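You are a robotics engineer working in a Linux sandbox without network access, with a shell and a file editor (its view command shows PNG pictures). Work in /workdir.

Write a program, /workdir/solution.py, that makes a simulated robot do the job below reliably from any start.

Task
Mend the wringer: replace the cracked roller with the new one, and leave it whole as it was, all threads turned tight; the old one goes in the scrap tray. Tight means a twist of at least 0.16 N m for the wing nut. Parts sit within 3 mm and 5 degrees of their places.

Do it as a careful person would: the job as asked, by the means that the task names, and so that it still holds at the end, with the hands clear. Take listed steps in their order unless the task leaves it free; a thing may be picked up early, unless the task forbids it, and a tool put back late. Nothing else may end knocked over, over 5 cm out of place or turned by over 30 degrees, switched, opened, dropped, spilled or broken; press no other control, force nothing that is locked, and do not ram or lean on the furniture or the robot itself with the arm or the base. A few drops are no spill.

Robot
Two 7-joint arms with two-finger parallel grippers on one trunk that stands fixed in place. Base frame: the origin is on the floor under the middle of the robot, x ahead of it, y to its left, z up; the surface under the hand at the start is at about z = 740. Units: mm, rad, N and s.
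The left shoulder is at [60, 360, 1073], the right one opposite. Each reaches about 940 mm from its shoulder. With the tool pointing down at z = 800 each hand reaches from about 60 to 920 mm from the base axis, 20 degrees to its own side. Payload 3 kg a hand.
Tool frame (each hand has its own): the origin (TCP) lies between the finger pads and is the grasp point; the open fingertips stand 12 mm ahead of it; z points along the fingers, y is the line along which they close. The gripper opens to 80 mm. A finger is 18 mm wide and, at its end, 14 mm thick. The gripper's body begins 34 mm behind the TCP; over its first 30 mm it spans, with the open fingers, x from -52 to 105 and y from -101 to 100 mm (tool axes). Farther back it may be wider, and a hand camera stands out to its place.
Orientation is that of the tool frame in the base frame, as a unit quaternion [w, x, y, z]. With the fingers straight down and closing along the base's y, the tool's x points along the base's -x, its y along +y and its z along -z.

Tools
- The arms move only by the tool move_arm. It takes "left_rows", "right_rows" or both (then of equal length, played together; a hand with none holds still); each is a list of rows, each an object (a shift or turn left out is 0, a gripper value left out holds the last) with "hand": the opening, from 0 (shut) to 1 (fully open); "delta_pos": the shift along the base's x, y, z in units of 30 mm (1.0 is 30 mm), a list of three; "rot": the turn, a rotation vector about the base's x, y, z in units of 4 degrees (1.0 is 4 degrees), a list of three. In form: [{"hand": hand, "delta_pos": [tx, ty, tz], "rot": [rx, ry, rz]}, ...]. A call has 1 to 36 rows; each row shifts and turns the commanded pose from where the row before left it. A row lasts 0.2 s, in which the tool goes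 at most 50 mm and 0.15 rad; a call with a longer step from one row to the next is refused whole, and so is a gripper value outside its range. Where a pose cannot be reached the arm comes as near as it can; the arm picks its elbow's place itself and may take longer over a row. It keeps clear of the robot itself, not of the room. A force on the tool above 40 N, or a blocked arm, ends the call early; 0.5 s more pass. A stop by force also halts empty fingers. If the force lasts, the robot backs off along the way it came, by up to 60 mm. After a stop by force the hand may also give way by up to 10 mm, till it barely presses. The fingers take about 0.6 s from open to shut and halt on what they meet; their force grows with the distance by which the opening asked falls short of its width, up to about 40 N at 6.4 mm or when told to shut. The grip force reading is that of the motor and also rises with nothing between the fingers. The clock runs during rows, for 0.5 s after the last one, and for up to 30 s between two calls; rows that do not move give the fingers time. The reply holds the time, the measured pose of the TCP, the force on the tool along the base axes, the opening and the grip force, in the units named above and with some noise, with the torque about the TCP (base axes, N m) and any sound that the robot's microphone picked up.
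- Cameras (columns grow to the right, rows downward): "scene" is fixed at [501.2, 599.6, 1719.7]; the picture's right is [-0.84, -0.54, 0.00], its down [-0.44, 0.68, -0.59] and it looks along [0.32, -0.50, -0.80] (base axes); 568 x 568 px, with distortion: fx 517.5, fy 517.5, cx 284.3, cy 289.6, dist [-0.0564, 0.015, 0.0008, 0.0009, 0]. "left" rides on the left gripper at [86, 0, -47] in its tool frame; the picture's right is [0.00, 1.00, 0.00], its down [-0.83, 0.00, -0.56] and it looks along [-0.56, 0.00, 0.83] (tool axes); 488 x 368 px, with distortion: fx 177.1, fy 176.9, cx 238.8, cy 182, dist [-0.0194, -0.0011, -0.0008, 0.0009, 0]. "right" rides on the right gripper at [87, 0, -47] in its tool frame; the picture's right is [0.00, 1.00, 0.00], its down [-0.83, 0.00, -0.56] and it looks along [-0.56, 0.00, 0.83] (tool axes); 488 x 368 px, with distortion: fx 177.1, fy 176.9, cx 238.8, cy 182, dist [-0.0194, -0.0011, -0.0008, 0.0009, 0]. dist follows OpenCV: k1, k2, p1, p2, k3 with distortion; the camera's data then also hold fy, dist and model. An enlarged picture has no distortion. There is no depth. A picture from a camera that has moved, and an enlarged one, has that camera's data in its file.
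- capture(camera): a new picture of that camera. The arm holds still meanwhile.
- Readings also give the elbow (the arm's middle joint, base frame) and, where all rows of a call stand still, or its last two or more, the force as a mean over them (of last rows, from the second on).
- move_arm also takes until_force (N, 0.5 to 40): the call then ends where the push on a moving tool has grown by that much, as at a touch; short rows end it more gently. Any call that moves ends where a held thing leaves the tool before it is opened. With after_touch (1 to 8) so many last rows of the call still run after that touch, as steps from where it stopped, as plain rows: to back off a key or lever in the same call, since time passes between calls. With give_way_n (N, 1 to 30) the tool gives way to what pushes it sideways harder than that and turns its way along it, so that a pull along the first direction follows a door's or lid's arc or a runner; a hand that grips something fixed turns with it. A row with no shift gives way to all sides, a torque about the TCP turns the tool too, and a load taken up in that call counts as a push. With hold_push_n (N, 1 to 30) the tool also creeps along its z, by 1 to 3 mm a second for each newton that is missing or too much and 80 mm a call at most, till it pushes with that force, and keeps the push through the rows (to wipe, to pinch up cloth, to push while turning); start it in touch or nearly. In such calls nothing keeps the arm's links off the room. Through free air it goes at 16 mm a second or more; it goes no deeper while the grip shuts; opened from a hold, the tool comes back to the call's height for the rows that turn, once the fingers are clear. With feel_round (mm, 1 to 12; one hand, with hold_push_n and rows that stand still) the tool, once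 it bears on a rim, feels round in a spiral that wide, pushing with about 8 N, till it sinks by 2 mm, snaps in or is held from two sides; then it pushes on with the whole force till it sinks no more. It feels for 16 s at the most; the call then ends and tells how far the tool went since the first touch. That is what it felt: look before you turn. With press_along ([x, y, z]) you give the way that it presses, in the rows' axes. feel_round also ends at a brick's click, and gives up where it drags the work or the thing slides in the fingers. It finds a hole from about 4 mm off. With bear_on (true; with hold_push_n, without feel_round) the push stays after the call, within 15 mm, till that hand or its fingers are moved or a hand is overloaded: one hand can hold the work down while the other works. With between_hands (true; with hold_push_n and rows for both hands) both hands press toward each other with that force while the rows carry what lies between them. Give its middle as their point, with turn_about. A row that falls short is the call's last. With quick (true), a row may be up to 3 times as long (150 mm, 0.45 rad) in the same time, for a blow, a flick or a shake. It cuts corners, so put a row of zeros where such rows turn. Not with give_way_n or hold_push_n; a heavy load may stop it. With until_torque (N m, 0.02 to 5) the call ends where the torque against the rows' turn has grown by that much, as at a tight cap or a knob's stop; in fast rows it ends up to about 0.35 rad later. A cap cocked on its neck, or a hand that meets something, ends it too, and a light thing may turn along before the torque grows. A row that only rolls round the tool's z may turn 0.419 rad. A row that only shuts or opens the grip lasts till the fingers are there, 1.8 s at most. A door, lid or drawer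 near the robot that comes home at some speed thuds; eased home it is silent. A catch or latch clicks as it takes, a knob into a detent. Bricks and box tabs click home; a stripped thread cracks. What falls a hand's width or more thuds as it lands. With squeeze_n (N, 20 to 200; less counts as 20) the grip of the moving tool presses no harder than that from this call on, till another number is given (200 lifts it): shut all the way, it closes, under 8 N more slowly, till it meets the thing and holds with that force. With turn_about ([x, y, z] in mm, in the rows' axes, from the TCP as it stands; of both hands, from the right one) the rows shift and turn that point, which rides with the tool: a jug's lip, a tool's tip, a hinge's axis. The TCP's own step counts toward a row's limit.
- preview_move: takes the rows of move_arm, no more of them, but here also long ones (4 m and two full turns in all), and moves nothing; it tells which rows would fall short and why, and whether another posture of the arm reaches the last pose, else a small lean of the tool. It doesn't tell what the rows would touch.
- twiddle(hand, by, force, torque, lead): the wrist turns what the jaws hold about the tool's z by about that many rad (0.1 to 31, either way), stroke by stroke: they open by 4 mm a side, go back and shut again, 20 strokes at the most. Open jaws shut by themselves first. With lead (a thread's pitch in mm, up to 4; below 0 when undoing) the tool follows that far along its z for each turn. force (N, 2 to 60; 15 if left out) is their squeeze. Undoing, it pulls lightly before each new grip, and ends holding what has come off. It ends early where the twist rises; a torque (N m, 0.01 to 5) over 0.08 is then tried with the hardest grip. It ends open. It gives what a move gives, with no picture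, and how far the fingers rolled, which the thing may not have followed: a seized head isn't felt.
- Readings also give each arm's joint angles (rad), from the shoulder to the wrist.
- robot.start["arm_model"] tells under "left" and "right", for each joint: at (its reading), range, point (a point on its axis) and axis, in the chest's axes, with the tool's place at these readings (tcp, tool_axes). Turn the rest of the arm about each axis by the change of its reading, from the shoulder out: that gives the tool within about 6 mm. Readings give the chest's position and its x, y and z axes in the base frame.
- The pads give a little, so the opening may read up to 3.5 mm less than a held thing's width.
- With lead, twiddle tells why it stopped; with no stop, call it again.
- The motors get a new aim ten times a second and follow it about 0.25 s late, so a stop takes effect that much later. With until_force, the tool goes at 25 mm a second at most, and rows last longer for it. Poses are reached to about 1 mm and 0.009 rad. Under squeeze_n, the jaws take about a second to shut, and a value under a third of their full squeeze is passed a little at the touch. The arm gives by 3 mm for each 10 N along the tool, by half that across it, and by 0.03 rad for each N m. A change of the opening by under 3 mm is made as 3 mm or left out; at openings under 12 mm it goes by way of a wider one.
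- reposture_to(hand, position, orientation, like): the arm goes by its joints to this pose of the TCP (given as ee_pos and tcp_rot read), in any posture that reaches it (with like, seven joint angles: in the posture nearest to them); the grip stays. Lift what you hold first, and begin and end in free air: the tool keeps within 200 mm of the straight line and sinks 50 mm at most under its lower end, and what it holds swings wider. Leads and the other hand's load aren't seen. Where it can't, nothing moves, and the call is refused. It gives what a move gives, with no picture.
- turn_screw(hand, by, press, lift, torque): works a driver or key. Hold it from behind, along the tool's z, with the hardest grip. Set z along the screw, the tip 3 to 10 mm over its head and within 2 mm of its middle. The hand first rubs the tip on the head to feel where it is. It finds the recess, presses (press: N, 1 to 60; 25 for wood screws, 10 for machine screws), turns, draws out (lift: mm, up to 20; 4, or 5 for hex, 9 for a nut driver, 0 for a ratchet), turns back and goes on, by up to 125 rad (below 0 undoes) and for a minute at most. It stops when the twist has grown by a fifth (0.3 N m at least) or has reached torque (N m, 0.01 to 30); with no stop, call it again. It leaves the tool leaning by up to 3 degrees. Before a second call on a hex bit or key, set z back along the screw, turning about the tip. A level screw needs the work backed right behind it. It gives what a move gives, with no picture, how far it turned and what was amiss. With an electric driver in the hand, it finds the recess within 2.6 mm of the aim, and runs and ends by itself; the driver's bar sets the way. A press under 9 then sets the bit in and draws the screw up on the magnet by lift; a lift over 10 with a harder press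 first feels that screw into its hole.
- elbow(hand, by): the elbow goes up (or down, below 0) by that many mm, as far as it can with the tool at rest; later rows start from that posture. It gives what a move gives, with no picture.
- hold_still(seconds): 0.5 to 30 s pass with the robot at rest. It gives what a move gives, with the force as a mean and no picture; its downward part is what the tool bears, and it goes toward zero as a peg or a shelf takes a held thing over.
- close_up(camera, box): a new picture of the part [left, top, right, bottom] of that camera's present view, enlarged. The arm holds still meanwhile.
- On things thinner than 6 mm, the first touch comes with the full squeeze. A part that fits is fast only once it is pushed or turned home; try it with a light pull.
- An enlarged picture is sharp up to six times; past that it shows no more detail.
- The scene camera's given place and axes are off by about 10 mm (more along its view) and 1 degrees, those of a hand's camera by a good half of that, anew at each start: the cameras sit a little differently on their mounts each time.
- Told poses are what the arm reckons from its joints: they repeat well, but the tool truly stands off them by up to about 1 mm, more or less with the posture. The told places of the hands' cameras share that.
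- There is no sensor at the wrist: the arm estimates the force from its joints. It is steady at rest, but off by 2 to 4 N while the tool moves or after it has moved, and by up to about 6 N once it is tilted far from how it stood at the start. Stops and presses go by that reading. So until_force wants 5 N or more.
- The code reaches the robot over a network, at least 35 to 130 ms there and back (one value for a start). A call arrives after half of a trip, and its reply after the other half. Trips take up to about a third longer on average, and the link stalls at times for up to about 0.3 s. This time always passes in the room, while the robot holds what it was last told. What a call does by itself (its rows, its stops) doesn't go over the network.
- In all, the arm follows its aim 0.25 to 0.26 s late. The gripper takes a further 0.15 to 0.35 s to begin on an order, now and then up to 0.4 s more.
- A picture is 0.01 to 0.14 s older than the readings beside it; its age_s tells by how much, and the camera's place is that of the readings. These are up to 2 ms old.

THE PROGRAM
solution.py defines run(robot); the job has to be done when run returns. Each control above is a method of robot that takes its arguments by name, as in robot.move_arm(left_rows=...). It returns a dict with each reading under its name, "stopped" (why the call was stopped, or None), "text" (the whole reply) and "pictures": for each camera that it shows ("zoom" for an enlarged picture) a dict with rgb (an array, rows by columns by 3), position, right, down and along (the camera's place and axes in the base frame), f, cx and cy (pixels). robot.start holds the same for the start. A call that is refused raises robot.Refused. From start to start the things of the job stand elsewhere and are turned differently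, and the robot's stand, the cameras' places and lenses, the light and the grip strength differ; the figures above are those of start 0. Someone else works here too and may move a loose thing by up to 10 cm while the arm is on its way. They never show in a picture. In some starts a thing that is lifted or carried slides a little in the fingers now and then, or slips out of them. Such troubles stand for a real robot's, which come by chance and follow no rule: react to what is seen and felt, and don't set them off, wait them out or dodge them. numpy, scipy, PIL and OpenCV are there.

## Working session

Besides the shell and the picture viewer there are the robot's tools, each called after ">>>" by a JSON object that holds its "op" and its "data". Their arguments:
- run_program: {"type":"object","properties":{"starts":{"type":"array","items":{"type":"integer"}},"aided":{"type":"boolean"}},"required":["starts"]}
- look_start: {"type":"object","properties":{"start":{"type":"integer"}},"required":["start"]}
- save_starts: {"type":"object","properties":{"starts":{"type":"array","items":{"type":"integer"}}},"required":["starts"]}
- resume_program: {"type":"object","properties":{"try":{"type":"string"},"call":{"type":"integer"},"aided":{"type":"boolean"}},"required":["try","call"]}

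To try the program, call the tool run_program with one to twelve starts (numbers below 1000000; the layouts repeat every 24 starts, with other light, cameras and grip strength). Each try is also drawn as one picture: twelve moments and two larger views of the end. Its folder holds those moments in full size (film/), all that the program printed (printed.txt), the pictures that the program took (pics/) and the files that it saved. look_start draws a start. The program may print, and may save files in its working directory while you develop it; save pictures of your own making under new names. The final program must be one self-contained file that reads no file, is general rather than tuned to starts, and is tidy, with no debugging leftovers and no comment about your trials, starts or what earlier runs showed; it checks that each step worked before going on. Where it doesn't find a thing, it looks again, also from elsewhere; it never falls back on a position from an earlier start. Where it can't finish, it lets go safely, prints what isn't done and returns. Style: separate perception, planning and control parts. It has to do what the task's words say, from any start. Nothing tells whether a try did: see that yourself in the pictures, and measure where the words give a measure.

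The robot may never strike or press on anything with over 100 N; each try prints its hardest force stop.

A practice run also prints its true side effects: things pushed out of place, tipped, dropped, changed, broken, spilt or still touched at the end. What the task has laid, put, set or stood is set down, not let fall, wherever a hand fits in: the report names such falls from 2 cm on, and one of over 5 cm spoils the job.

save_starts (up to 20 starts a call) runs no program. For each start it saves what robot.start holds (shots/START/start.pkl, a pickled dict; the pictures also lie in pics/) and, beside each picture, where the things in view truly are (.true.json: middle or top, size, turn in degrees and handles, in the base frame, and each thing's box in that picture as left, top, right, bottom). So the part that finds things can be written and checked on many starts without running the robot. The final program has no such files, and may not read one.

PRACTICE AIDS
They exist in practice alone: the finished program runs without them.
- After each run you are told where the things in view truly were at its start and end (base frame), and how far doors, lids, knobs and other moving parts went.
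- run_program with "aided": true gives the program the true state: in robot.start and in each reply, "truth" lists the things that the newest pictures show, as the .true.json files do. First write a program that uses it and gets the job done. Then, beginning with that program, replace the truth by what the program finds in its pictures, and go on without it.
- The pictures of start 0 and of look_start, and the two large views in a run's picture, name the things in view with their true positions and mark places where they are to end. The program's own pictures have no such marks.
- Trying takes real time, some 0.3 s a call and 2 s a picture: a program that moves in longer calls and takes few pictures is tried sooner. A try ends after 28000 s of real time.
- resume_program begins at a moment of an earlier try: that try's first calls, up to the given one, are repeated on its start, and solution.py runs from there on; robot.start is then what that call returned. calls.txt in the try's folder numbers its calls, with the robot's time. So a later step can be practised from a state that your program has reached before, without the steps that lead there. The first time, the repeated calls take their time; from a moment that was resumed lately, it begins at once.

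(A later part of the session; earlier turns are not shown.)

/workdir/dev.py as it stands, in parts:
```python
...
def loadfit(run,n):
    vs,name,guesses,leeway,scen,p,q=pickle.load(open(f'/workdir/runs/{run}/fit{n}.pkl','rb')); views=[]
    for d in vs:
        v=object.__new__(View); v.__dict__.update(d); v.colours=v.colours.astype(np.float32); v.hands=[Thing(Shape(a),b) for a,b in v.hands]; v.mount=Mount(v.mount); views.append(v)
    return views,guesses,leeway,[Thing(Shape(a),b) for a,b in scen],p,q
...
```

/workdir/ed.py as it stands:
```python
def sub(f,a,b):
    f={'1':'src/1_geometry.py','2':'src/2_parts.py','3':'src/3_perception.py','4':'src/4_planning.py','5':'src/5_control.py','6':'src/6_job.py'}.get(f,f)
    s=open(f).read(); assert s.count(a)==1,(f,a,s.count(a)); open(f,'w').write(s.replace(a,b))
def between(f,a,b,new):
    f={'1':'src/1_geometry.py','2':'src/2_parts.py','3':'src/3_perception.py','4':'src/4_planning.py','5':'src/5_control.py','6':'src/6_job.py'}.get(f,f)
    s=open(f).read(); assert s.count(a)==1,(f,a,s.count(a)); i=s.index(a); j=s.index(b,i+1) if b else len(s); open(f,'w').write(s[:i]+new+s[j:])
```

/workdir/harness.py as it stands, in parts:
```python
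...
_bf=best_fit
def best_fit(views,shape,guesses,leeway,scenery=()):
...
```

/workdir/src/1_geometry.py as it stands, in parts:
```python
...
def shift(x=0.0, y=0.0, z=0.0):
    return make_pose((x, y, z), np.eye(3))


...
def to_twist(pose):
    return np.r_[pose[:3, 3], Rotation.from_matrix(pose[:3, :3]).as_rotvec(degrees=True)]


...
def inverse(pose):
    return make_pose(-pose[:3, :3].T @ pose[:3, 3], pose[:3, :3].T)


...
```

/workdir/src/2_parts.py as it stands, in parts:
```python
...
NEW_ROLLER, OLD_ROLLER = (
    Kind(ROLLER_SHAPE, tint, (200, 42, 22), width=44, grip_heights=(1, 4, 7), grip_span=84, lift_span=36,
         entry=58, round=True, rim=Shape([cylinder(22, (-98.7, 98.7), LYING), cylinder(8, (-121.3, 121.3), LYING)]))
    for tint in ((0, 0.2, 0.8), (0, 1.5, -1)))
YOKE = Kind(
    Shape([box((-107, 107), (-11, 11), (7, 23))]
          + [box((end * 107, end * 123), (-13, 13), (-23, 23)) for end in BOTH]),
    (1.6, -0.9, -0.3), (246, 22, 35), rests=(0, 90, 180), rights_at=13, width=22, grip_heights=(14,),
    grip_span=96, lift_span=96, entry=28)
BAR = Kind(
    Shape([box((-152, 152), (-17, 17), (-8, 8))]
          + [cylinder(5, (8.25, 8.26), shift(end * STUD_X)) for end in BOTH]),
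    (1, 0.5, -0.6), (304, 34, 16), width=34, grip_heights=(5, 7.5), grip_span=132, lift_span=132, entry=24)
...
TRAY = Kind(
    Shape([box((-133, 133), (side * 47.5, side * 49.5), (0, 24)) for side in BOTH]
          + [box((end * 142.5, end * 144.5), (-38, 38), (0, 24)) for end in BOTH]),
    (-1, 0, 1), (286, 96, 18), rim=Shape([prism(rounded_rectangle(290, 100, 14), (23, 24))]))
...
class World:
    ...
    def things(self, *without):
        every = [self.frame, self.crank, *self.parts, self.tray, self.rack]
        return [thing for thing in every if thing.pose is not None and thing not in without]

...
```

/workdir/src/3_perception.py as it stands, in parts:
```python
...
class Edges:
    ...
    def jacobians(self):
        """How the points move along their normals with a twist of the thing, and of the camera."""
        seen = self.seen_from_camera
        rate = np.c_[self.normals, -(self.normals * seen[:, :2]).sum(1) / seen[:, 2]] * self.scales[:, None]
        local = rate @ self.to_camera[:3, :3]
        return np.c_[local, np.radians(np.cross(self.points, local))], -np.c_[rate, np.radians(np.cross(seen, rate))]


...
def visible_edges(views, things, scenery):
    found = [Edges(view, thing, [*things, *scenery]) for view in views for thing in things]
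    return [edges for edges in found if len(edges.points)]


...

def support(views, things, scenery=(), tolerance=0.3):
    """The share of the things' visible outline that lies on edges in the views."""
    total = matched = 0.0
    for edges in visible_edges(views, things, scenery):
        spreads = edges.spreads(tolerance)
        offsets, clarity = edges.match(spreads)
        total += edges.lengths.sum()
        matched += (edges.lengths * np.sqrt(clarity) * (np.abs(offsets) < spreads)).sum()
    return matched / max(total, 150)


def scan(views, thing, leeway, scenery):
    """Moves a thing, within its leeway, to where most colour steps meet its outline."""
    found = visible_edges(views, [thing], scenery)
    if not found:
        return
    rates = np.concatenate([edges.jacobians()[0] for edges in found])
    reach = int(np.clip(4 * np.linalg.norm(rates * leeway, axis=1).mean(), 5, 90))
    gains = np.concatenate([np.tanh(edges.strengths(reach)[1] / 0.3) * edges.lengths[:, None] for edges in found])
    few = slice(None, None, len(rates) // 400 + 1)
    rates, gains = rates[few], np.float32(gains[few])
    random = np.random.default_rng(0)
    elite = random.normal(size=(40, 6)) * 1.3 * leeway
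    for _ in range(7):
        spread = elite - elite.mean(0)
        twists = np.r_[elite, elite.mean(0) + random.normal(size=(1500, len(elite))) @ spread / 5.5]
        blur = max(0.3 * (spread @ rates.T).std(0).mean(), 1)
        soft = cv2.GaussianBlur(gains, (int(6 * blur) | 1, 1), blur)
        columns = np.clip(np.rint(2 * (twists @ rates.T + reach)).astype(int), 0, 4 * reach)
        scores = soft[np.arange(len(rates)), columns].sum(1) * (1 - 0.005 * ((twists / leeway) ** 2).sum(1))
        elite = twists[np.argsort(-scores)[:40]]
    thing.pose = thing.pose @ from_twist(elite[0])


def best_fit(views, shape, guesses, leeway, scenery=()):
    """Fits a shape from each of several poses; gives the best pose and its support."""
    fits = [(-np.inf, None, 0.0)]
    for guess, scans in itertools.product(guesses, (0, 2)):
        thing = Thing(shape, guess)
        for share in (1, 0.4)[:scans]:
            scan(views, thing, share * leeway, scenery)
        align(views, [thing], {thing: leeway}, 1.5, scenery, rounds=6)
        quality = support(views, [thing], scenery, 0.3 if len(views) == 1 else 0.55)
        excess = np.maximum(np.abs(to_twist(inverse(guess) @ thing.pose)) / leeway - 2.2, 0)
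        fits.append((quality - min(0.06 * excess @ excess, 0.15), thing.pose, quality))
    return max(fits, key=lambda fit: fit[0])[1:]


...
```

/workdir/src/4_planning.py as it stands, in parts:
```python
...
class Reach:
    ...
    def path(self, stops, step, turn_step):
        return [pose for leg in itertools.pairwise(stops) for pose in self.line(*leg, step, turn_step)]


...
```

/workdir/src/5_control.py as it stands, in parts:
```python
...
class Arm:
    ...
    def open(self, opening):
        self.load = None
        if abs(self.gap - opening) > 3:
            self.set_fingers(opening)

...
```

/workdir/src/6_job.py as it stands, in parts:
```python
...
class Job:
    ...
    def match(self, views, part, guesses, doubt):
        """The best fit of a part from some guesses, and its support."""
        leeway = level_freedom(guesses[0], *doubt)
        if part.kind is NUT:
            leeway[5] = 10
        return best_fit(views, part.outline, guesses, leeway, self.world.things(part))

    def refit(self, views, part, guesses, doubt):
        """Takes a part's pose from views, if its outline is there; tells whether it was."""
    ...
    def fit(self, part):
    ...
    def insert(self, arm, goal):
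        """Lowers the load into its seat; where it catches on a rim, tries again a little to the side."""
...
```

```bash
cd /workdir && sed -n 331,720p src/6_job.py; cat /tmp/len.py; cat harness.py; cat dev.py
```

```text
    @staticmethod
    def bear_on(arm, part, tool):
        """Presses the shut fingers on the top of a part."""
        arm.move(backed(tool, 20), step=15)
        if not arm.feel(raised(tool, -14)):
            part.lost = True
            raise Setback(f"the fingers missed the {part.name}")
        arm.play([raised(arm.aim, -2.5)])

    def slide_clear(self, arm, part, hold):
        """Slides a part along the table, to where it can be gripped well."""
        planner, tool = self.planners[arm], part.pose @ hold.pose
        way = planner.slide(part, tool, hold.opening, planner.clear_slides(part))[1]
        if way is None:
            return
        if hold.width:
            self.close_on(arm, part, tool, hold.width)
            arm.play([raised(arm.aim, 1)])
        else:
            self.bear_on(arm, part, tool)
        start, part.lost = place_of(arm.pose), True
        arm.feel(shift(*way) @ arm.aim, 12 if hold.width else 22)
        part.pose = shift(*(place_of(arm.pose) - start)[:2]) @ part.pose
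        self.release(arm)
        self.confirm(arm, part)

    def pick(self, part, to_deliver):
        """Takes a part and lifts it clear; gives the arm that holds it."""
        for _ in range(4):
            arm, hold = self.approach(part, to_deliver)
            if hold.lifts:
                break
            self.slide_clear(arm, part, hold)
        else:
            raise Setback(f"the {part.name} does not come clear")
        self.close_on(arm, part, part.pose @ hold.pose, hold.width, hold.low)
        arm.take(part, hold)
        arm.grip[1, 3] = inverse(hold.pose)[1, 3]
        height = 25 if self.world.is_aside(part) else part.kind.entry + 18
        if arm.feel(raised(arm.aim, height), 25):
            arm.open(hold.opening)
            part.lost = True
            raise Setback(f"the {part.name} is stuck")
        self.inspect_grip(arm)
        return arm

    def inspect_grip(self, arm):
        """Measures how the load lies in the fingers; tells whether it could be made out."""
        part = arm.load
        view = arm.look(part.points(), at_load=True)
        tool = view.told @ inverse(arm.told_camera)
        part.pose = tool @ arm.grip
        if part.kind is NUT:
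            guesses = [part.pose @ turn(Z, angle) for angle in (0, 25, -25)]
            leeway = freedom((1.5, 1, 2), (2, 4, 10))
        else:
            guesses = [tool @ turn(Y, angle) @ arm.grip for angle in (0, 6, -6, 14, -14)]
            leeway = freedom((0.1, 0.5, 2), (0.5, 3, 0.5))
        pose, quality = best_fit([view], part.outline, guesses, leeway, self.world.things(part))
        if quality < GOOD_SUPPORT:
            return False
        if part.kind is not NUT:
            pose = pose @ shift((inverse(pose) @ tool)[0, 3] - inverse(arm.grip)[0, 3])
        change = to_twist(inverse(part.pose) @ pose)
        if part.kind is NUT or abs(change[2]) > 2 or abs(change[4]) > 2:
            part.pose, arm.grip = pose, inverse(tool) @ pose
        return True

    def hover(self, arm, goal, height):
        """Carries the load to a height above a goal; tells whether it is seen to lie well in the fingers."""
        self.travel(arm, raised(goal, height) @ inverse(arm.grip))
        seen = self.inspect_grip(arm)
        if not arm.reach.can_leave(goal @ inverse(arm.grip)):
            raise Setback(f"the {arm.load.name} has turned too far in the fingers")
        arm.move(raised(goal, height) @ inverse(arm.grip), step=15)
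        return seen

    def lower(self, arm, goal, force=7.0):
        """Lowers the load till it bears on something; gives its height above the goal."""
        if not arm.feel(raised(goal, -10) @ inverse(arm.grip), force):
            return -np.inf
        return arm.load.pose[2, 3] - goal[2, 3]

    @staticmethod
    def release(arm):
        """Lets go and withdraws. A part that was turned over is left slowly and sideways, lest it tip back."""
        turned_over = arm.load and arm.hold.overturns
        arm.open(round(arm.gap + 12))
        if turned_over:
            across, _, along = arm.aim[:3, :3].T
            arm.move(shift(*-15 * unit(along + 0.8 * across[2] * across)) @ arm.aim, step=3)
        arm.move(backed(arm.aim, 25), backed(arm.aim, LOOK_BACK), step=20)

    def put_back(self, arm):
        part = arm.load
        self.hover(arm, arm.source, part.kind.entry + 18)
        self.lower(arm, arm.source)
        self.release(arm)
        self.confirm(arm, part)

    def park(self, arm, avoid=()):
        """Sets the load down on the table, upright if the hand allows it."""
        part, planner, opening = arm.load, self.planners[arm], round(arm.gap + 12)
        goal = planner.parking(part, arm.grip, opening, avoid)[1]
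        if goal is None:
            self.put_back(arm)
            raise Setback(f"no room on the table for the {part.name}")
        for spare_tries in (3, 2, 1, 0):
            self.hover(arm, goal, 30)
            if self.lower(arm, goal) < 8 or not spare_tries:
                break
            avoid = [*avoid, (Thing(part.shape, goal), 15)]
            elsewhere = planner.parking(part, arm.grip, opening, avoid)[1]
            if elsewhere is None:
                break
            goal = elsewhere
            arm.rise(30)
        if arm.hold.low:
            arm.rise(0.8)
        self.release(arm)
        place = shift(*part.pose[:2, 3], self.world.table_height) @ turn(Z, heading(goal))
        part.pose = place @ part.shape.resting(landing(part.kind, goal)[0])
        if (slant(goal) > 5 and not part.kind.round) or not self.confirm(arm, part):
            part.lost = True
            self.search(part)

    def fetch(self, part):
        """Gets a part into a hand that can take it where it is to go; gives that arm and the goal."""
        tried = []
        for _ in range(8):
            arm = self.holder(part) or self.pick(part, to_deliver=True)
            goal = self.planners[arm].arrival(part, arm.grip)[1] if arm.hold.delivers else None
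            if goal is not None:
                return arm, goal
            self.park(arm, tried)
            tried.append((Thing(part.shape, part.pose), 0))
        raise Failure(f"no grip on the {part.name} will do")

    def give_up_grip(self, arm, reason):
        self.park(arm)
        raise Setback(reason)

    # The steps

    def take_off(self, part):
        if part.lost:
            self.search(part)
        if self.holder(part):
            self.park(self.holder(part))
        elif part.kind is NUT and self.world.on_stud(part):
            self.park(self.unscrew(part))
        elif not self.world.is_aside(part):
            self.park(self.pick(part, to_deliver=False))

    def bring_over_tray(self, roller):
        """Holds the cracked roller over the tray; gives the arm, and the goal in the tray's frame."""
        arm, goal = self.fetch(roller)
        self.send_home(self.robot.other(arm))
        self.hover(arm, goal, 36)
        return arm, inverse(self.world.tray.pose) @ goal

    def scrap(self, roller):
        world, tray = self.world, self.world.tray
        if roller.lost:
            self.search(roller)
        if tray.lost or not self.holder(roller):
            self.revisit(tray)
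        if world.in_tray(roller) and not self.holder(roller):
            return
        arm, goal = self.bring_over_tray(roller)
        if not self.confirm(arm, tray):
            self.revisit(tray)
            arm, goal = self.bring_over_tray(roller)
        arm.move(raised(tray.pose @ goal, 32) @ inverse(arm.grip), step=15)
        if self.lower(arm, tray.pose @ goal) > 14:
            tray.lost = True
            raise Setback("the cracked roller came down on the tray's rim")
        self.release(arm)
        for part in (roller, tray):
            if not self.confirm(arm, part):
                self.search(part)
        if not world.in_tray(roller):
            raise Setback("the cracked roller is not in the tray")

    def sight(self, watcher, part, wishes, leeway):
        """Measures from one end of the wringer how a part stands to it; tells whether both were seen."""
        frame, side, views = self.world.frame, watcher.reach.side, []
        target = transform(frame.pose, (side * 112, 0, 160))
        near = transform(frame.pose, [(side * x, y, z) for x in (30, 160) for y in (-40, 40) for z in (80, 215)])
        for azimuth, dip in wishes:
            view = self.view_from(watcher, target, (heading(frame.pose) - 90 + side * azimuth, dip, 210), near)
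            if view:
                view.mount = Mount(view.mount.pose)
                views.append(view)
        if not views:
            return False
        others = self.world.things(part, frame)
        align(views, [frame], {view.mount: freedom(1.5, 0.2) for view in views}, 2, [part, *others])
        pose, quality = best_fit(views, part.outline, [part.pose], leeway, [frame, *others])
        if min(quality, support(views, [frame], [part, *others])) < GOOD_SUPPORT:
            return False
        part.pose = pose
        return True

    def fit(self, part):
        if part.lost:
            self.search(part)
        if not self.holder(part) and self.world.is_seated(part):
            return
        arm, goal = self.fetch(part)
        watcher, wishes = self.robot.other(arm), ((-85, 40), (-25, 36))
        self.hover(arm, goal, part.kind.entry + 18)
        if not self.sight(watcher, part, wishes, freedom((3, 0.8, 1.5), (0.3, 1, 0.25))):
            self.send_home(watcher)
            self.give_up_grip(arm, f"the {part.name} cannot be made out over the wringer")
        arm.grip = inverse(arm.pose) @ part.pose
        self.insert(arm, goal)
        part.lost = not self.sight(watcher, part, wishes[::-1], freedom(2, (0.5, 1, 0.5)))
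        if part.lost or not self.world.is_seated(part):
            raise Setback(f"the {part.name} does not sit in its place")

    def insert(self, arm, goal):
        """Lowers the load into its seat; where it catches on a rim, tries again a little to the side."""
        part, entry, grip = arm.load, arm.load.kind.entry, arm.grip
        for x, y in itertools.islice(self.nudges, len(NUDGES)):
            aim = shift(*self.world.frame.pose[:3, :3] @ (x, y, 0)) @ goal
            arm.move(raised(aim, entry + 4) @ inverse(grip), step=15)
            height = self.lower(arm, aim)
            if 2.5 < height < 0.3 * entry:
                height = self.lower(arm, aim, 10)
            if height < 2.5:
                return self.release(arm)
            arm.rise(entry + 6 - height)
            if height < entry - 4 and not (self.inspect_grip(arm) and np.allclose(arm.grip, grip)):
                raise Setback(f"the {part.name} caught by one end and turned in the fingers")
        raise Setback(f"the {part.name} does not go in")

    # Wing nuts

    def nut_arm(self, nut):
        return next(arm for arm in self.robot.arms if self.planners[arm].serves(nut))

    def nut_height(self, nut):
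        return nut.pose[2, 3] - self.world.seat_of(nut)[2, 3]

    def nut_grasp(self, nut, twist):
        """The upright tool pose with this twist on a nut's stud, its fingertips just over the bar."""
        place = shift(*nut.pose[:2, 3], self.world.seat_of(nut)[2, 3] + 3.5)
        return self.nut_arm(nut).reach.twisted(place @ DOWN, twist)

    def take_hold(self, nut, way):
        """Measures a nut on its stud from two sides and grips it for turning one way (1 undoes).

        Gives the angle of the first stroke.
        """
        arm = self.nut_arm(nut)
        sense = way * arm.reach.side
        self.send_home(self.robot.other(arm))
        arm.open(NUT_OPENING)
        self.travel(arm, raised(self.nut_grasp(nut, 90 * sense), 55))
        views = [arm.look(nut.points())]
        arm.roll(-180 * way)
        views.append(arm.look(nut.points()))
        guesses = [nut.pose @ turn(Z, angle) for angle in range(0, 180, 30)]
        if not self.refit(views, nut, guesses, ((1, 1, 2), (0.3, 0.3, 10))):
            nut.lost = True
            raise Setback(f"the {nut.name} is not seen on its stud")
        self.studs.setdefault(nut, place_of(nut.pose))
        stroke = 50 + (way * (tool_yaw(self.nut_grasp(nut, 90 * sense)) - heading(nut.pose)) - 50) % 180
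        self.close_on(arm, nut, self.nut_grasp(nut, (90 - stroke) * sense), NUT.width)
        return stroke

    def stroke(self, nut, angle, step=23.0, **until):
        """Turns the gripped nut along its thread; tells whether the torque in `until` ended that."""
        arm = self.nut_arm(nut)
        start = arm.reach.twist(arm.pose)
        stopped = arm.roll(angle, THREAD_PITCH, step, **until)
        turned = arm.reach.side * (arm.reach.twist(arm.pose) - start)
        nut.pose = nut.pose @ turn(Z, turned) @ shift(z=THREAD_PITCH * turned / 360)
        return stopped

    def regrip(self, nut, way):
        """Opens, goes back half a turn and grips again."""
        arm = self.nut_arm(nut)
        arm.open(NUT_OPENING)
        arm.roll(-180 * way)
        arm.play([self.nut_grasp(nut, -90 * way * arm.reach.side)])
        if not arm.close(NUT.width):
            nut.lost = True
            raise Setback(f"the fingers missed the {nut.name}")

    def lifts_off(self, nut):
        """Tugs at a gripped nut that may be past the end of its thread; if it comes, the hand carries it."""
        arm = self.nut_arm(nut)
        hold = Hold(0, inverse(nut.pose) @ arm.pose, NUT.width, delivers=True)
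        if self.nut_height(nut) < NUT.entry - 1.5 or arm.is_anchored():
            return False
        nut.pose = arm.pose @ inverse(hold.pose)
        arm.take(nut, hold)
        arm.rise(25)
        self.inspect_grip(arm)
        return True

    def unscrew(self, nut):
        """Undoes a nut till it comes off; gives the arm that holds it."""
        angle = self.take_hold(nut, 1)
        if not self.lifts_off(nut):
            self.stroke(nut, angle)
            while not self.lifts_off(nut):
                if self.nut_height(nut) > NUT.entry + 3:
                    raise Setback(f"the {nut.name} does not come off")
                self.regrip(nut, 1)
                self.stroke(nut, 180)
        return self.nut_arm(nut)

    def start_thread(self, nut):
        """Sets a nut on the tip of its stud and turns it till the thread has caught."""
        arm, _ = self.fetch(nut)
        stud = shift(*self.studs[nut][:2], self.world.seat_of(nut)[2, 3])
        goal = stud @ turn(Z, heading(arm.reach.twisted(stud @ DOWN, 135 * arm.reach.side) @ arm.grip))
        if not self.hover(arm, goal, NUT.entry + 18):
            self.give_up_grip(arm, f"the {nut.name} does not lie well in the fingers")
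        arm.move(raised(goal, NUT.entry + 5) @ inverse(arm.grip), step=10)
        touched = arm.feel(raised(goal, NUT.entry - 7) @ inverse(arm.grip), 6, step=0.8)
        if not touched or self.nut_height(nut) > NUT.entry + 2.5:
            raise Setback(f"the {nut.name} is not on the tip of its stud")
        touch = raised(goal, self.nut_height(nut) - 0.6)
        arm.play([touch @ turn(Z, angle) @ shift(z=THREAD_PITCH * angle / 360) @ inverse(arm.grip)
                  for angle in np.linspace(0, -270, 35)])
        if not arm.is_anchored():
            raise Setback(f"the thread of the {nut.name} did not catch")
        nut.pose = shift(*stud[:2, 3], nut.pose[2, 3]) @ turn(Z, heading(nut.pose))
        arm.open(NUT_OPENING)
        arm.rise(40)

    def screw_on(self, nut):
        """Runs a nut down its stud, almost to the bar."""
        if nut.lost:
            self.search(nut)
        if self.holder(nut) or not self.world.on_stud(nut):
            self.start_thread(nut)
        arm, angle = self.nut_arm(nut), self.take_hold(nut, -1)
        while not self.stroke(nut, -angle, until_torque=TIGHT_TORQUE) and self.nut_height(nut) > 2.6:
            self.regrip(nut, -1)
            angle = 180
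        anchored = arm.is_anchored()
        arm.open(NUT_OPENING)
        arm.rise(40)
        if not anchored:
            nut.lost = True
            raise Setback(f"the {nut.name} is not on its thread")

    def tighten(self, nut):
        """Turns a nut till it resists, and then on by small steps till the twist is there at rest."""
        arm, angle = self.nut_arm(nut), self.take_hold(nut, -1)
        slack = arm.twist_felt()
        while not self.stroke(nut, -angle, 5, until_torque=TIGHT_TORQUE) and self.nut_height(nut) > -3:
            self.regrip(nut, -1)
            angle = 180
        for _ in range(20):
            twist = arm.twist_felt() - slack
            if twist > TIGHT_TORQUE:
                break
            self.stroke(nut, -2)
        arm.open(NUT_OPENING)
        arm.rise(55)
        if self.nut_height(nut) > 1.8 or twist <= TIGHT_TORQUE:
            raise Setback(f"the {nut.name} is not tight yet")

    def check(self):
        """Takes a last look at the tray and withdraws."""
        roller = self.world.old_roller
        if not (roller.lost or self.holder(roller)):
            self.revisit(self.world.tray, roller)
        if roller.lost or self.holder(roller) or not self.world.in_tray(roller):
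            self.scrap(roller)
        for arm in self.robot.arms:
            self.send_home(arm)


def run(robot):
    Job(robot).run()
exec(open('/workdir/dev.py').read())
import re,collections
def lengthwise(views,thing,scenery,tol):
    total=matched=0
    for e in visible_edges(views,[thing],scenery):
        sp=e.spreads(tol); o,c=e.match(sp)
        w=e.lengths*(e.jacobians()[0][:,0]/e.scales)**2
        total+=w.sum(); matched+=(w*np.sqrt(c)*(np.abs(o)<sp)).sum()
    return total,matched/max(total,1e-6)
R=[]
for f in sorted(glob.glob(sys.argv[1])):
    run=f.split('/')[-2]
    for l in open(f):
        m=re.match(r'\s+fit(\d+) (confirm|revisit|sight|<genexpr>) (bar|yoke|roller|tray) q=(\S+)',l)
        if m and float(m[4])>0.55:
            views,guesses,leeway,scenery,p,q=loadfit(run,int(m[1])); k={"bar":BAR,"yoke":YOKE,"roller":NEW_ROLLER,"tray":TRAY}[m[3]]; shape=k.rim or k.shape
            t,s=lengthwise(views,Thing(shape,p),scenery,0.3 if len(views)==1 else 0.55)
            R.append((m[2],m[3],run,int(m[1]),q,t,s))
pickle.dump(R,open(sys.argv[2],'wb'))


# ---- development harness (not part of the final program) ----
import sys, pickle, time, traceback, os
from PIL import Image
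np.set_printoptions(precision=1,suppress=True,linewidth=200)
RESUME=None
_S={'calls':0,'pic':0,'truth':{}}
def _f(p): return f"[{p[0,3]:.1f} {p[1,3]:.1f} {p[2,3]:.1f}|{heading(p):.1f} p{np.degrees(np.arcsin(np.clip(p[2,0],-1,1))):.1f} r{np.degrees(np.arcsin(np.clip(p[2,1],-1,1))):.1f}]"
def _overlay(v,things,scenery):
    im=np.clip(np.exp(v.colours)-30,0,255).astype(np.uint8)
    for e in visible_edges([v],things,scenery):
        s=e.spreads(.3); o,c=e.match(s)
        for p,oo,cc,ss in zip(e.pixels,o,c,s):
            cv2.circle(im,tuple(map(int,np.round(p*16))),12,(0,255,255) if cc>0 and abs(oo)<ss else (255,0,255),-1,cv2.LINE_AA,4)
    return im[::-1,::-1]
_call=Robot.call
def _logcall(self,tool,**a):
    r=_call(self,tool,**a); _S['calls']+=1
    for t in r.get('truth') or []: _S['truth'].setdefault(t['name'],{})[t['centre'][1]>_S.get('y0',0) if t['name']=='wing nut' else 0]=t
    if tool=='move_arm':
        h='left' if 'left_rows' in a else 'right'; arm=getattr(self,h); ex=''
        for ln in r['text'].split('\n'):
            if 'sound' in ln or 'heard' in ln or 'reach' in ln: ex+=' !!'+ln[:110]
        print(f"  .{_S['calls']} t{r['time_s']:.0f} {h[0]} n{len(a[h+'_rows'])} {place_of(arm.pose)} y{tool_yaw(arm.pose):.1f} F{arm.reading('force')} Tz{arm.reading('ft_torque')[2]:.2f} g{arm.gap} j7={arm.reading('joint angles')[6]:.2f} {(r['stopped'] or '')[:150]}{ex}")
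    if tool=='preview_move' and ('short' in r['text'] or _S.get('pv',0)<1): _S['pv']=1; print('  preview',[k for k in r if k!='text'],r['text'][:330].replace('\n',' '))
    if tool=='hold_still': print('  . still',r['left_ft_torque'][2],r['right_ft_torque'][2])
    return r
Robot.call=_logcall
_bf=best_fit
def best_fit(views,shape,guesses,leeway,scenery=()):
    t0=time.process_time(); p,q=_bf(views,shape,guesses,leeway,scenery); _S['pic']+=1; n=_S['pic']
    name={id(k.rim or k.shape):nm for nm,k in (('roller',NEW_ROLLER),('roller',OLD_ROLLER),('yoke',YOKE),('bar',BAR),('nut',NUT),('tray',TRAY),('rack',RACK))}.get(id(shape),'wringer')
    who=sys._getframe(1).f_code.co_name; who=sys._getframe(3).f_code.co_name if who=='match' else who
    if p is not None:
        print(f"  fit{n} {who} {name} q={q:.2f} {_f(p)} from {_f(guesses[0])} n{len(guesses)} {time.process_time()-t0:.1f}s")
        if who not in('calibrate','fit_spotted','first_look') or q<0.6 and name=='wringer':
            Image.fromarray(np.concatenate([_overlay(v,[Thing(shape,p)],scenery) for v in views],1)).save(f'fit{n}.jpg',quality=90)
            def light(v):
                w=object.__new__(View); w.__dict__.update(v.__dict__); w.colours=v.colours.astype(np.float16); w.hands=[(t.shape.prisms,t.pose) for t in v.hands]; w.mount=v.mount.pose; return w.__dict__
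            pickle.dump(([light(v) for v in views],name,guesses,leeway,[(t.shape.prisms,t.pose) for t in scenery],p,q),open(f'fit{n}.pkl','wb'))
    return p,q
_cal=calibrate
def calibrate(views,wringer,mount):
    q=_cal(views,wringer,mount); print(f'CAL q={q:.2f}',_f(wringer.pose),np.round(to_twist(mount.pose),2).tolist()); return q
def _state(job):
    w=job.world
    return dict(calls=_S['calls'],poses=[t.pose for t in _all(w)],table=w.table and w.table.__dict__,mounts=[a.lens.mount.pose for a in job.robot.arms],
                studs=[job.studs.get(n) for n in w.nuts],start=_S['start'],kept=w.kept_free)
def _all(w): return [w.frame,*w.built_in,w.new_roller,w.tray,w.rack,w.crank]
_persist=Job.persist
def _logpersist(self,name,step,part):
    k=_S['k']=_S.get('k',-1)+1
    if RESUME and k<RESUME[1]: return
    if STOP and k>=STOP: return
    print(f"STEP {k} {name} call {_S['calls']} t={self.robot.readings['time_s']}")
    if k: pickle.dump(_state(self),open(f'state{k}.pkl','wb'))
    _persist(self,name,step,part)
    _S['y0']=self.world.frame.pose[1,3]
    if part is not None:
        nm='wing nut' if part.kind is NUT else part.name
        print('   done',_f(part.pose),'truth',[(t['centre'],t['yaw'],t['tilt']) for t in _S['truth'].get(nm,{}).values()])
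Job.persist=_logpersist
STOP=None
SEQ=None
DRILL=None
_steps=Job.steps
def _seqsteps(self):
    s=_steps(self); return [s[k] for k in SEQ] if SEQ else s
Job.steps=_seqsteps
_play=Arm.play
def _trace(name):
    f=getattr(Job,name)
    def g(self,*a): print('TRACE',name,[getattr(x,'name',getattr(x,'width','')) for x in a]); return f(self,*a)
    setattr(Job,name,g)
for _n in('make_room','slide_clear'): _trace(_n)
def _drillplay(self,poses,**until):
    part=self.load
    if DRILL and part and len(poses)>4 and sys._getframe(2).f_code.co_name in('travel','view_from') and _S.get('dropped')!=_S['k']:
        rng=_S.setdefault('rng',np.random.default_rng(int(abs(_S['start']['left_ee_pos'][0]*10+_S['start']['right_ee_pos'][1]*1e4))+DRILL[2]))
        if rng.random()<DRILL[part.kind is not NUT]/100:
            _S['dropped']=_S['k']; n=rng.integers(2,len(poses)-1)
            if DRILL[2]>=1000:
                want=_S['job'].world.frame.pose[0,3]-rng.uniform(70,105); d=[abs((p@self.grip)[0,3]-want)+max(abs((p@self.grip)[1,3]-_S['job'].world.frame.pose[1,3])-(200 if part.kind is NUT else 60),0) for p in poses[:-1]]; n=max(int(np.argmin(d))+1,2); n=min(n,len(poses)-1)
            _play(self,poses[:n]); print('DRILL drop',part.name,_f(part.pose))
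            tw=poses[n]@turn(X,rng.uniform(-8,8))@turn(Y,rng.uniform(-8,8)) if part.kind is NUT else poses[n]
            rows=self.rows([poses[n-1],poses[n-1],poses[n-1],blend(poses[n-1],tw,.34),blend(poses[n-1],tw,.67),tw]); rows[self.name+'_rows'][0]['hand']=(self.gap+16)/80
            try: self.robot.call('move_arm',**rows)
            except Setback as e: print('drill',e)
            self.aim=self.pose; self.set_fingers(0); self.follow_load()
            poses=poses[n:]
    return _play(self,poses,**until)
Arm.play=_drillplay
def run(robot):
    out=sys.stdout; sys.stdout=open('log.txt','w',buffering=1)
    try:
        if RESUME:
            st=pickle.load(open(f'/workdir/runs/{RESUME[0]}/state{RESUME[1]}.pkl','rb')); now=dict(robot.start)
            class P:
                start=st['start']
                def __getattr__(s,k): return getattr(robot,k)
            job=Job(P()); job.robot.readings.update(now); _S['calls']=st['calls']; _S['start']=st['start']
            for t,p in zip(_all(job.world),st['poses']): t.pose=p
            job.world.table=object.__new__(TableTop); job.world.table.__dict__.update(st['table'])
            for a,m in zip(job.robot.arms,st['mounts']): a.lens.mount.pose=m
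            for a in job.robot.arms: a.aim=a.pose
            job.world.square_rack(); job.world.kept_free=st.get('kept',[])
            job.studs={n:s for n,s in zip(job.world.nuts,st['studs']) if s is not None}
        else:
            _S['start']=dict(robot.start); job=Job(robot)
        _S['job']=job; job.run()
    except Exception:
        traceback.print_exc(file=sys.stdout); print('CRASH')
    sys.stdout=out
    for ln in open('log.txt'):
        if ln.startswith(('Setback','Stopped','The ','CRASH','DRILL','TRACE')): print(ln.rstrip()[:200])
import pickle, sys, glob, time, json
from PIL import Image
for _f in sorted(glob.glob('/workdir/src/[0-9]*.py')): exec(compile(open(_f).read(),_f,'exec'))
np.set_printoptions(precision=2,suppress=True,linewidth=200)
def tool_of(l,h):
    w,x,y,z=l[h+'_tcp_rot']; return make_pose(l[h+'_ee_pos'],Rotation.from_quat([x,y,z,w]).as_matrix())
def _fing(gap):
    g=gap/2
    return Shape([box((-52,38),(-101,101),(-64,-34))]+[prism([(g+1,12),(g+1,-34),(g+34,-34),(g+30,-14),(g+18,12)],(-10,10),turn(Z,90*s)@turn(X,90)) for s in (1,-1)])
def loadview(f,mount,h):
    d=pickle.load(open(f,'rb')); l=d[2]
    v=View(d[0],mount,[Thing(_fing(l[h+'_finger_gap']),tool_of(l,h))]); v.name=f; v.l=l; v.truth=d[1].get('truth'); return v
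def overlay(v,things,scenery=(),sc=1,rot=True):
    im=np.clip(np.exp(v.colours)-30,0,255).astype(np.uint8); im=cv2.resize(im,None,fx=sc,fy=sc,interpolation=cv2.INTER_CUBIC)
    for e in visible_edges([v],things,scenery):
        s=e.spreads(.3); o,c=e.match(s)
        for p,oo,cc,ss in zip(e.pixels,o,c,s):
            q=np.round(((p+.5)*sc-.5)*16).astype(int)
            cv2.circle(im,tuple(map(int,q)),12,(0,255,255) if cc>0 and abs(oo)<ss else (255,0,255),-1,cv2.LINE_AA,4)
    return np.ascontiguousarray(im[::-1,::-1]) if rot else im
def montage(ims,cols,out):
    h=max(i.shape[0] for i in ims); w=max(i.shape[1] for i in ims); M=np.zeros((h*((len(ims)+cols-1)//cols),w*cols,3),np.uint8)
    for k,i in enumerate(ims): M[h*(k//cols):h*(k//cols)+i.shape[0],w*(k%cols):w*(k%cols)+i.shape[1]]=i
    Image.fromarray(M).save(out)
def layout(s):
    th={}
    for c in ['scene','left','right']:
        for t in json.load(open(f'/workdir/shots/{s%24}/pics/000_{c}.true.json'))['things']: th[t['name']]=t
    return th
def loadfit(run,n):
    vs,name,guesses,leeway,scen,p,q=pickle.load(open(f'/workdir/runs/{run}/fit{n}.pkl','rb')); views=[]
    for d in vs:
        v=object.__new__(View); v.__dict__.update(d); v.colours=v.colours.astype(np.float32); v.hands=[Thing(Shape(a),b) for a,b in v.hands]; v.mount=Mount(v.mount); views.append(v)
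    return views,guesses,leeway,[Thing(Shape(a),b) for a,b in scen],p,q
def F(p): return f"[{p[0,3]:.1f} {p[1,3]:.1f} {p[2,3]:.1f}|{heading(p):.1f} p{np.degrees(np.arcsin(p[2,0])):.1f} t{angle_between(p[:3,2],Z):.1f}]"
```

```bash
cd /workdir && cat ed.py lg.py build.py && ls /tmp/*.pkl 2>/dev/null | head; ls runs | tail -30; du -sh runs
```

```text
def sub(f,a,b):
    f={'1':'src/1_geometry.py','2':'src/2_parts.py','3':'src/3_perception.py','4':'src/4_planning.py','5':'src/5_control.py','6':'src/6_job.py'}.get(f,f)
    s=open(f).read(); assert s.count(a)==1,(f,a,s.count(a)); open(f,'w').write(s.replace(a,b))
def between(f,a,b,new):
    f={'1':'src/1_geometry.py','2':'src/2_parts.py','3':'src/3_perception.py','4':'src/4_planning.py','5':'src/5_control.py','6':'src/6_job.py'}.get(f,f)
    s=open(f).read(); assert s.count(a)==1,(f,a,s.count(a)); i=s.index(a); j=s.index(b,i+1) if b else len(s); open(f,'w').write(s[:i]+new+s[j:])
import sys,re
# lg.py run from_step to_step [-m] : log between steps (-m: without moves)
d=sys.argv[1]; a=int(sys.argv[2]); b=int(sys.argv[3]); m='-m' in sys.argv
n=[int(x[2:]) for x in sys.argv if x.startswith('-n')]
on=False;k=0
for ln in open(f'/workdir/runs/{d}/log.txt'):
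    if ln.startswith('STEP'): on=a<=int(ln.split()[1])<=b
    if on and not (m and ln.startswith('  .') and 'stopped' not in ln and '!!' not in ln):
        ln=re.sub(r'stopped in row (\d+) \(\w+ hand\):',r'STOP\1',ln).replace('; the commanded pose is now the measured one','').replace('the force on the tool changed by as much as was asked','force')
        ln=re.sub(r'\[ +','[',re.sub(' +',' ',ln))
        print(ln.rstrip()[:230]); k+=1
        if n and k>=n[0]: break
import sys,glob
s=''.join(open(f).read() for f in sorted(glob.glob('/workdir/src/[0-9]*.py')))
a=sys.argv[1:]
if a[:1]!=['final']:
    h=open('/workdir/harness.py').read()
    for x in a:
        k,v=x.split('=')
        if k=='resume':
            d,n=v.split(':'); h=h.replace('RESUME=None',f'RESUME=({d!r},{n})')
            import pickle; print('resume at call',pickle.load(open(f'/workdir/runs/{d}/state{n}.pkl','rb'))['calls'])
        if k in('seq','drill'): h=h.replace(k.upper()+'=None',f'{k.upper()}=[{v}]')
        if k=='stop': h=h.replace('STOP=None',f'STOP={v}')
    s+=h
open('/workdir/solution.py','w').write(s); compile(s,'solution.py','exec'); print(len(s.split('\n')),'lines')
/tmp/l1.pkl
/tmp/l2.pkl
049_start149
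049_start150
049_start151
049_start152
050_start144
051_start153
051_start154
051_start155
051_start156
051_start157
051_start158
051_start159
051_start160
051_start161
051_start162
051_start163
051_start164
052_start163
053_start165
053_start166
053_start167
053_start168
053_start169
053_start170
053_start171
053_start172
053_start173
053_start174
053_start175
053_start176
27G	runs
```

```bash
cd /workdir && cat > /tmp/e1.py <<'EOF'
import sys; sys.path.insert(0,'/workdir')
from ed import *
between('3','def support(','def scan(','''def support(views, things, scenery=(), tolerance=0.3, by_ends=False):
    """The share of the things' visible outline that lies on edges in the views.

    Most of a long thing's outline still matches when it is shifted along itself. With `by_ends`,
    the share is therefore capped by that of the edges which run across the thing.
    """
    total, matched = np.zeros((2, 2))
    for edges in visible_edges(views, things, scenery):
        spreads = edges.spreads(tolerance)
        offsets, clarity = edges.match(spreads)
        lengths = np.array([edges.lengths, edges.lengths * (edges.jacobians()[0][:, 0] / edges.scales) ** 2])
        total += lengths.sum(1)
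        matched += lengths @ (np.sqrt(clarity) * (np.abs(offsets) < spreads))
    return min(matched[0] / max(total[0], 150), 0.15 + 1.4 * (matched[1] + 2) / (total[1] + 2) if by_ends else 1)


''')
sub('3','def best_fit(views, shape, guesses, leeway, scenery=()):','def best_fit(views, shape, guesses, leeway, scenery=(), by_ends=False):')
sub('3','0.3 if len(views) == 1 else 0.55)','0.3 if len(views) == 1 else 0.55, by_ends)')
sub('6','''        return best_fit(views, part.outline, guesses, leeway, self.world.things(part))

    def refit''','''        return best_fit(views, part.outline, guesses, leeway, self.world.things(part), by_ends=part.kind.grip_span > 0)

    def refit''')
sub('6','''        pose, quality = best_fit(views, part.outline, [part.pose], leeway, [frame, *others])
''','''        guesses = [part.pose @ shift(along) for along in (0, 3, -3)]
        pose, quality = best_fit(views, part.outline, guesses, leeway, [frame, *others], by_ends=True)
''')
sub('harness.py','def best_fit(views,shape,guesses,leeway,scenery=()):\n    t0=time.process_time(); p,q=_bf(views,shape,guesses,leeway,scenery)','def best_fit(views,shape,guesses,leeway,scenery=(),by_ends=False):\n    t0=time.process_time(); p,q=_bf(views,shape,guesses,leeway,scenery,by_ends)')
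EOF
python3 /tmp/e1.py && cat > /tmp/len2.py <<'EOF'
exec(open('/workdir/dev.py').read())
import re,collections
R=[]
for f in sorted(glob.glob(sys.argv[1])):
    run=f.split('/')[-2]
    for l in open(f):
        m=re.match(r'\s+fit(\d+) (confirm|revisit|sight|<genexpr>|verify|search) (bar|yoke|roller) q=(\S+)',l)
        if m and float(m[4])>0.55:
            views,guesses,leeway,scenery,p,q=loadfit(run,int(m[1])); k={"bar":BAR,"yoke":YOKE,"roller":NEW_ROLLER,"tray":TRAY}[m[3]]; shape=k.rim or k.shape
            if m[2]=='sight': guesses=[guesses[0]@shift(a) for a in (0,3,-3)]
            p2,q2=best_fit(views,shape,guesses,leeway,scenery,True)
            d=to_twist(inverse(p)@p2)
            R.append((m[2],m[3],run,int(m[1]),q,q2,d))
            if q2<q-0.03 or np.abs(d[:3]).max()>0.4: print(run,m[1],m[2],m[3],f'{q:.2f} {q2:.2f}',d,flush=True)
print(len(R))
EOF
(timeout 550 python3 /tmp/len2.py '/workdir/runs/053_start16*/log.txt' > /tmp/o1.txt 2>&1 &  timeout 550 python3 /tmp/len2.py '/workdir/runs/053_start17*/log.txt' > /tmp/o2.txt 2>&1; wait); cat /tmp/o1.txt /tmp/o2.txt
```

```text
053_start165 56 sight roller 0.89 0.93 [-1.05 -0.06 -0.06  0.1  -0.15  0.14]
053_start165 68 sight bar 0.84 0.86 [ 1.66 -0.19 -0.24 -0.11 -0.32  0.07]
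053_start168 54 sight roller 0.99 0.99 [ 2.74 -0.05  0.12  0.01  0.22  0.1 ]
053_start169 39 confirm yoke 0.68 0.60 [-0.07 -0.44  0.23  0.04 -0.1  -0.44]
053_start169 53 sight roller 0.77 0.77 [ 0.07  0.04  0.56 -0.01 -0.33  0.02]
92
053_start170 66 sight bar 0.85 0.78 [ 0.01  0.02  0.01  0.   -0.    0.01]
053_start171 56 sight roller 0.96 0.98 [ 0.71 -0.11 -0.12  0.01  0.12 -0.11]
053_start171 93 confirm bar 0.85 0.39 [-0.3  -0.    0.02  0.05  0.01  0.  ]
053_start171 94 confirm bar 0.83 0.42 [ 0.19  0.   -0.03 -0.01  0.03  0.  ]
053_start171 97 sight bar 0.58 0.43 [ 0.34 -0.08 -0.09 -0.09 -0.05  0.02]
053_start171 99 confirm bar 0.84 0.43 [-0.12 -0.    0.04 -0.04 -0.02  0.  ]
053_start171 100 confirm bar 0.83 0.48 [ 0.14 -0.    0.04 -0.01 -0.03 -0.  ]
053_start171 105 confirm bar 0.82 0.36 [-0. -0.  0.  0.  0. -0.]
053_start171 106 confirm bar 0.83 0.43 [ 0.15  0.   -0.03  0.03 -0.    0.  ]
053_start171 111 confirm bar 0.83 0.35 [-0.58 -0.   -0.05 -0.03  0.04  0.01]
053_start171 112 confirm bar 0.84 0.51 [ 0.16  0.    0.02 -0.   -0.02  0.  ]
053_start171 117 confirm bar 0.83 0.41 [-0.08 -0.    0.   -0.02 -0.01 -0.  ]
053_start171 118 confirm bar 0.84 0.52 [-0. -0.  0. -0.  0. -0.]
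053_start171 121 sight bar 0.56 0.45 [-4.56  0.01  0.03  0.13  0.04  0.02]
053_start171 123 confirm bar 0.83 0.38 [-0.32  0.   -0.01  0.02  0.01 -0.  ]
053_start171 124 confirm bar 0.82 0.36 [-0.  0.  0.  0. -0.  0.]
053_start171 129 confirm bar 0.83 0.35 [-0.2   0.01  0.02  0.06 -0.01  0.  ]
053_start171 130 confirm bar 0.83 0.38 [ 0.19  0.    0.04  0.05 -0.01  0.  ]
053_start171 135 confirm bar 0.82 0.43 [-0.17 -0.02  0.07 -0.02  0.   -0.01]
053_start171 136 confirm bar 0.82 0.42 [-0.01 -0.   -0.   -0.   -0.   -0.  ]
053_start171 141 confirm bar 0.83 0.48 [-0.08 -0.    0.04 -0.01  0.01 -0.  ]
053_start171 142 confirm bar 0.82 0.38 [ 0.18 -0.    0.02 -0.02 -0.02 -0.  ]
053_start171 147 confirm bar 0.83 0.42 [ 0.45 -0.   -0.06 -0.07 -0.04  0.01]
053_start171 148 confirm bar 0.83 0.50 [-0.2  -0.   -0.01  0.    0.07 -0.01]
053_start171 153 confirm bar 0.81 0.34 [-0.07 -0.   -0.   -0.04 -0.   -0.  ]
053_start172 72 sight roller 0.98 0.98 [ 0.77 -0.03  0.08  0.03  0.05  0.01]
053_start175 54 sight roller 0.90 0.90 [ 3.8  -0.23 -0.41  0.    0.6  -0.3 ]
147
```

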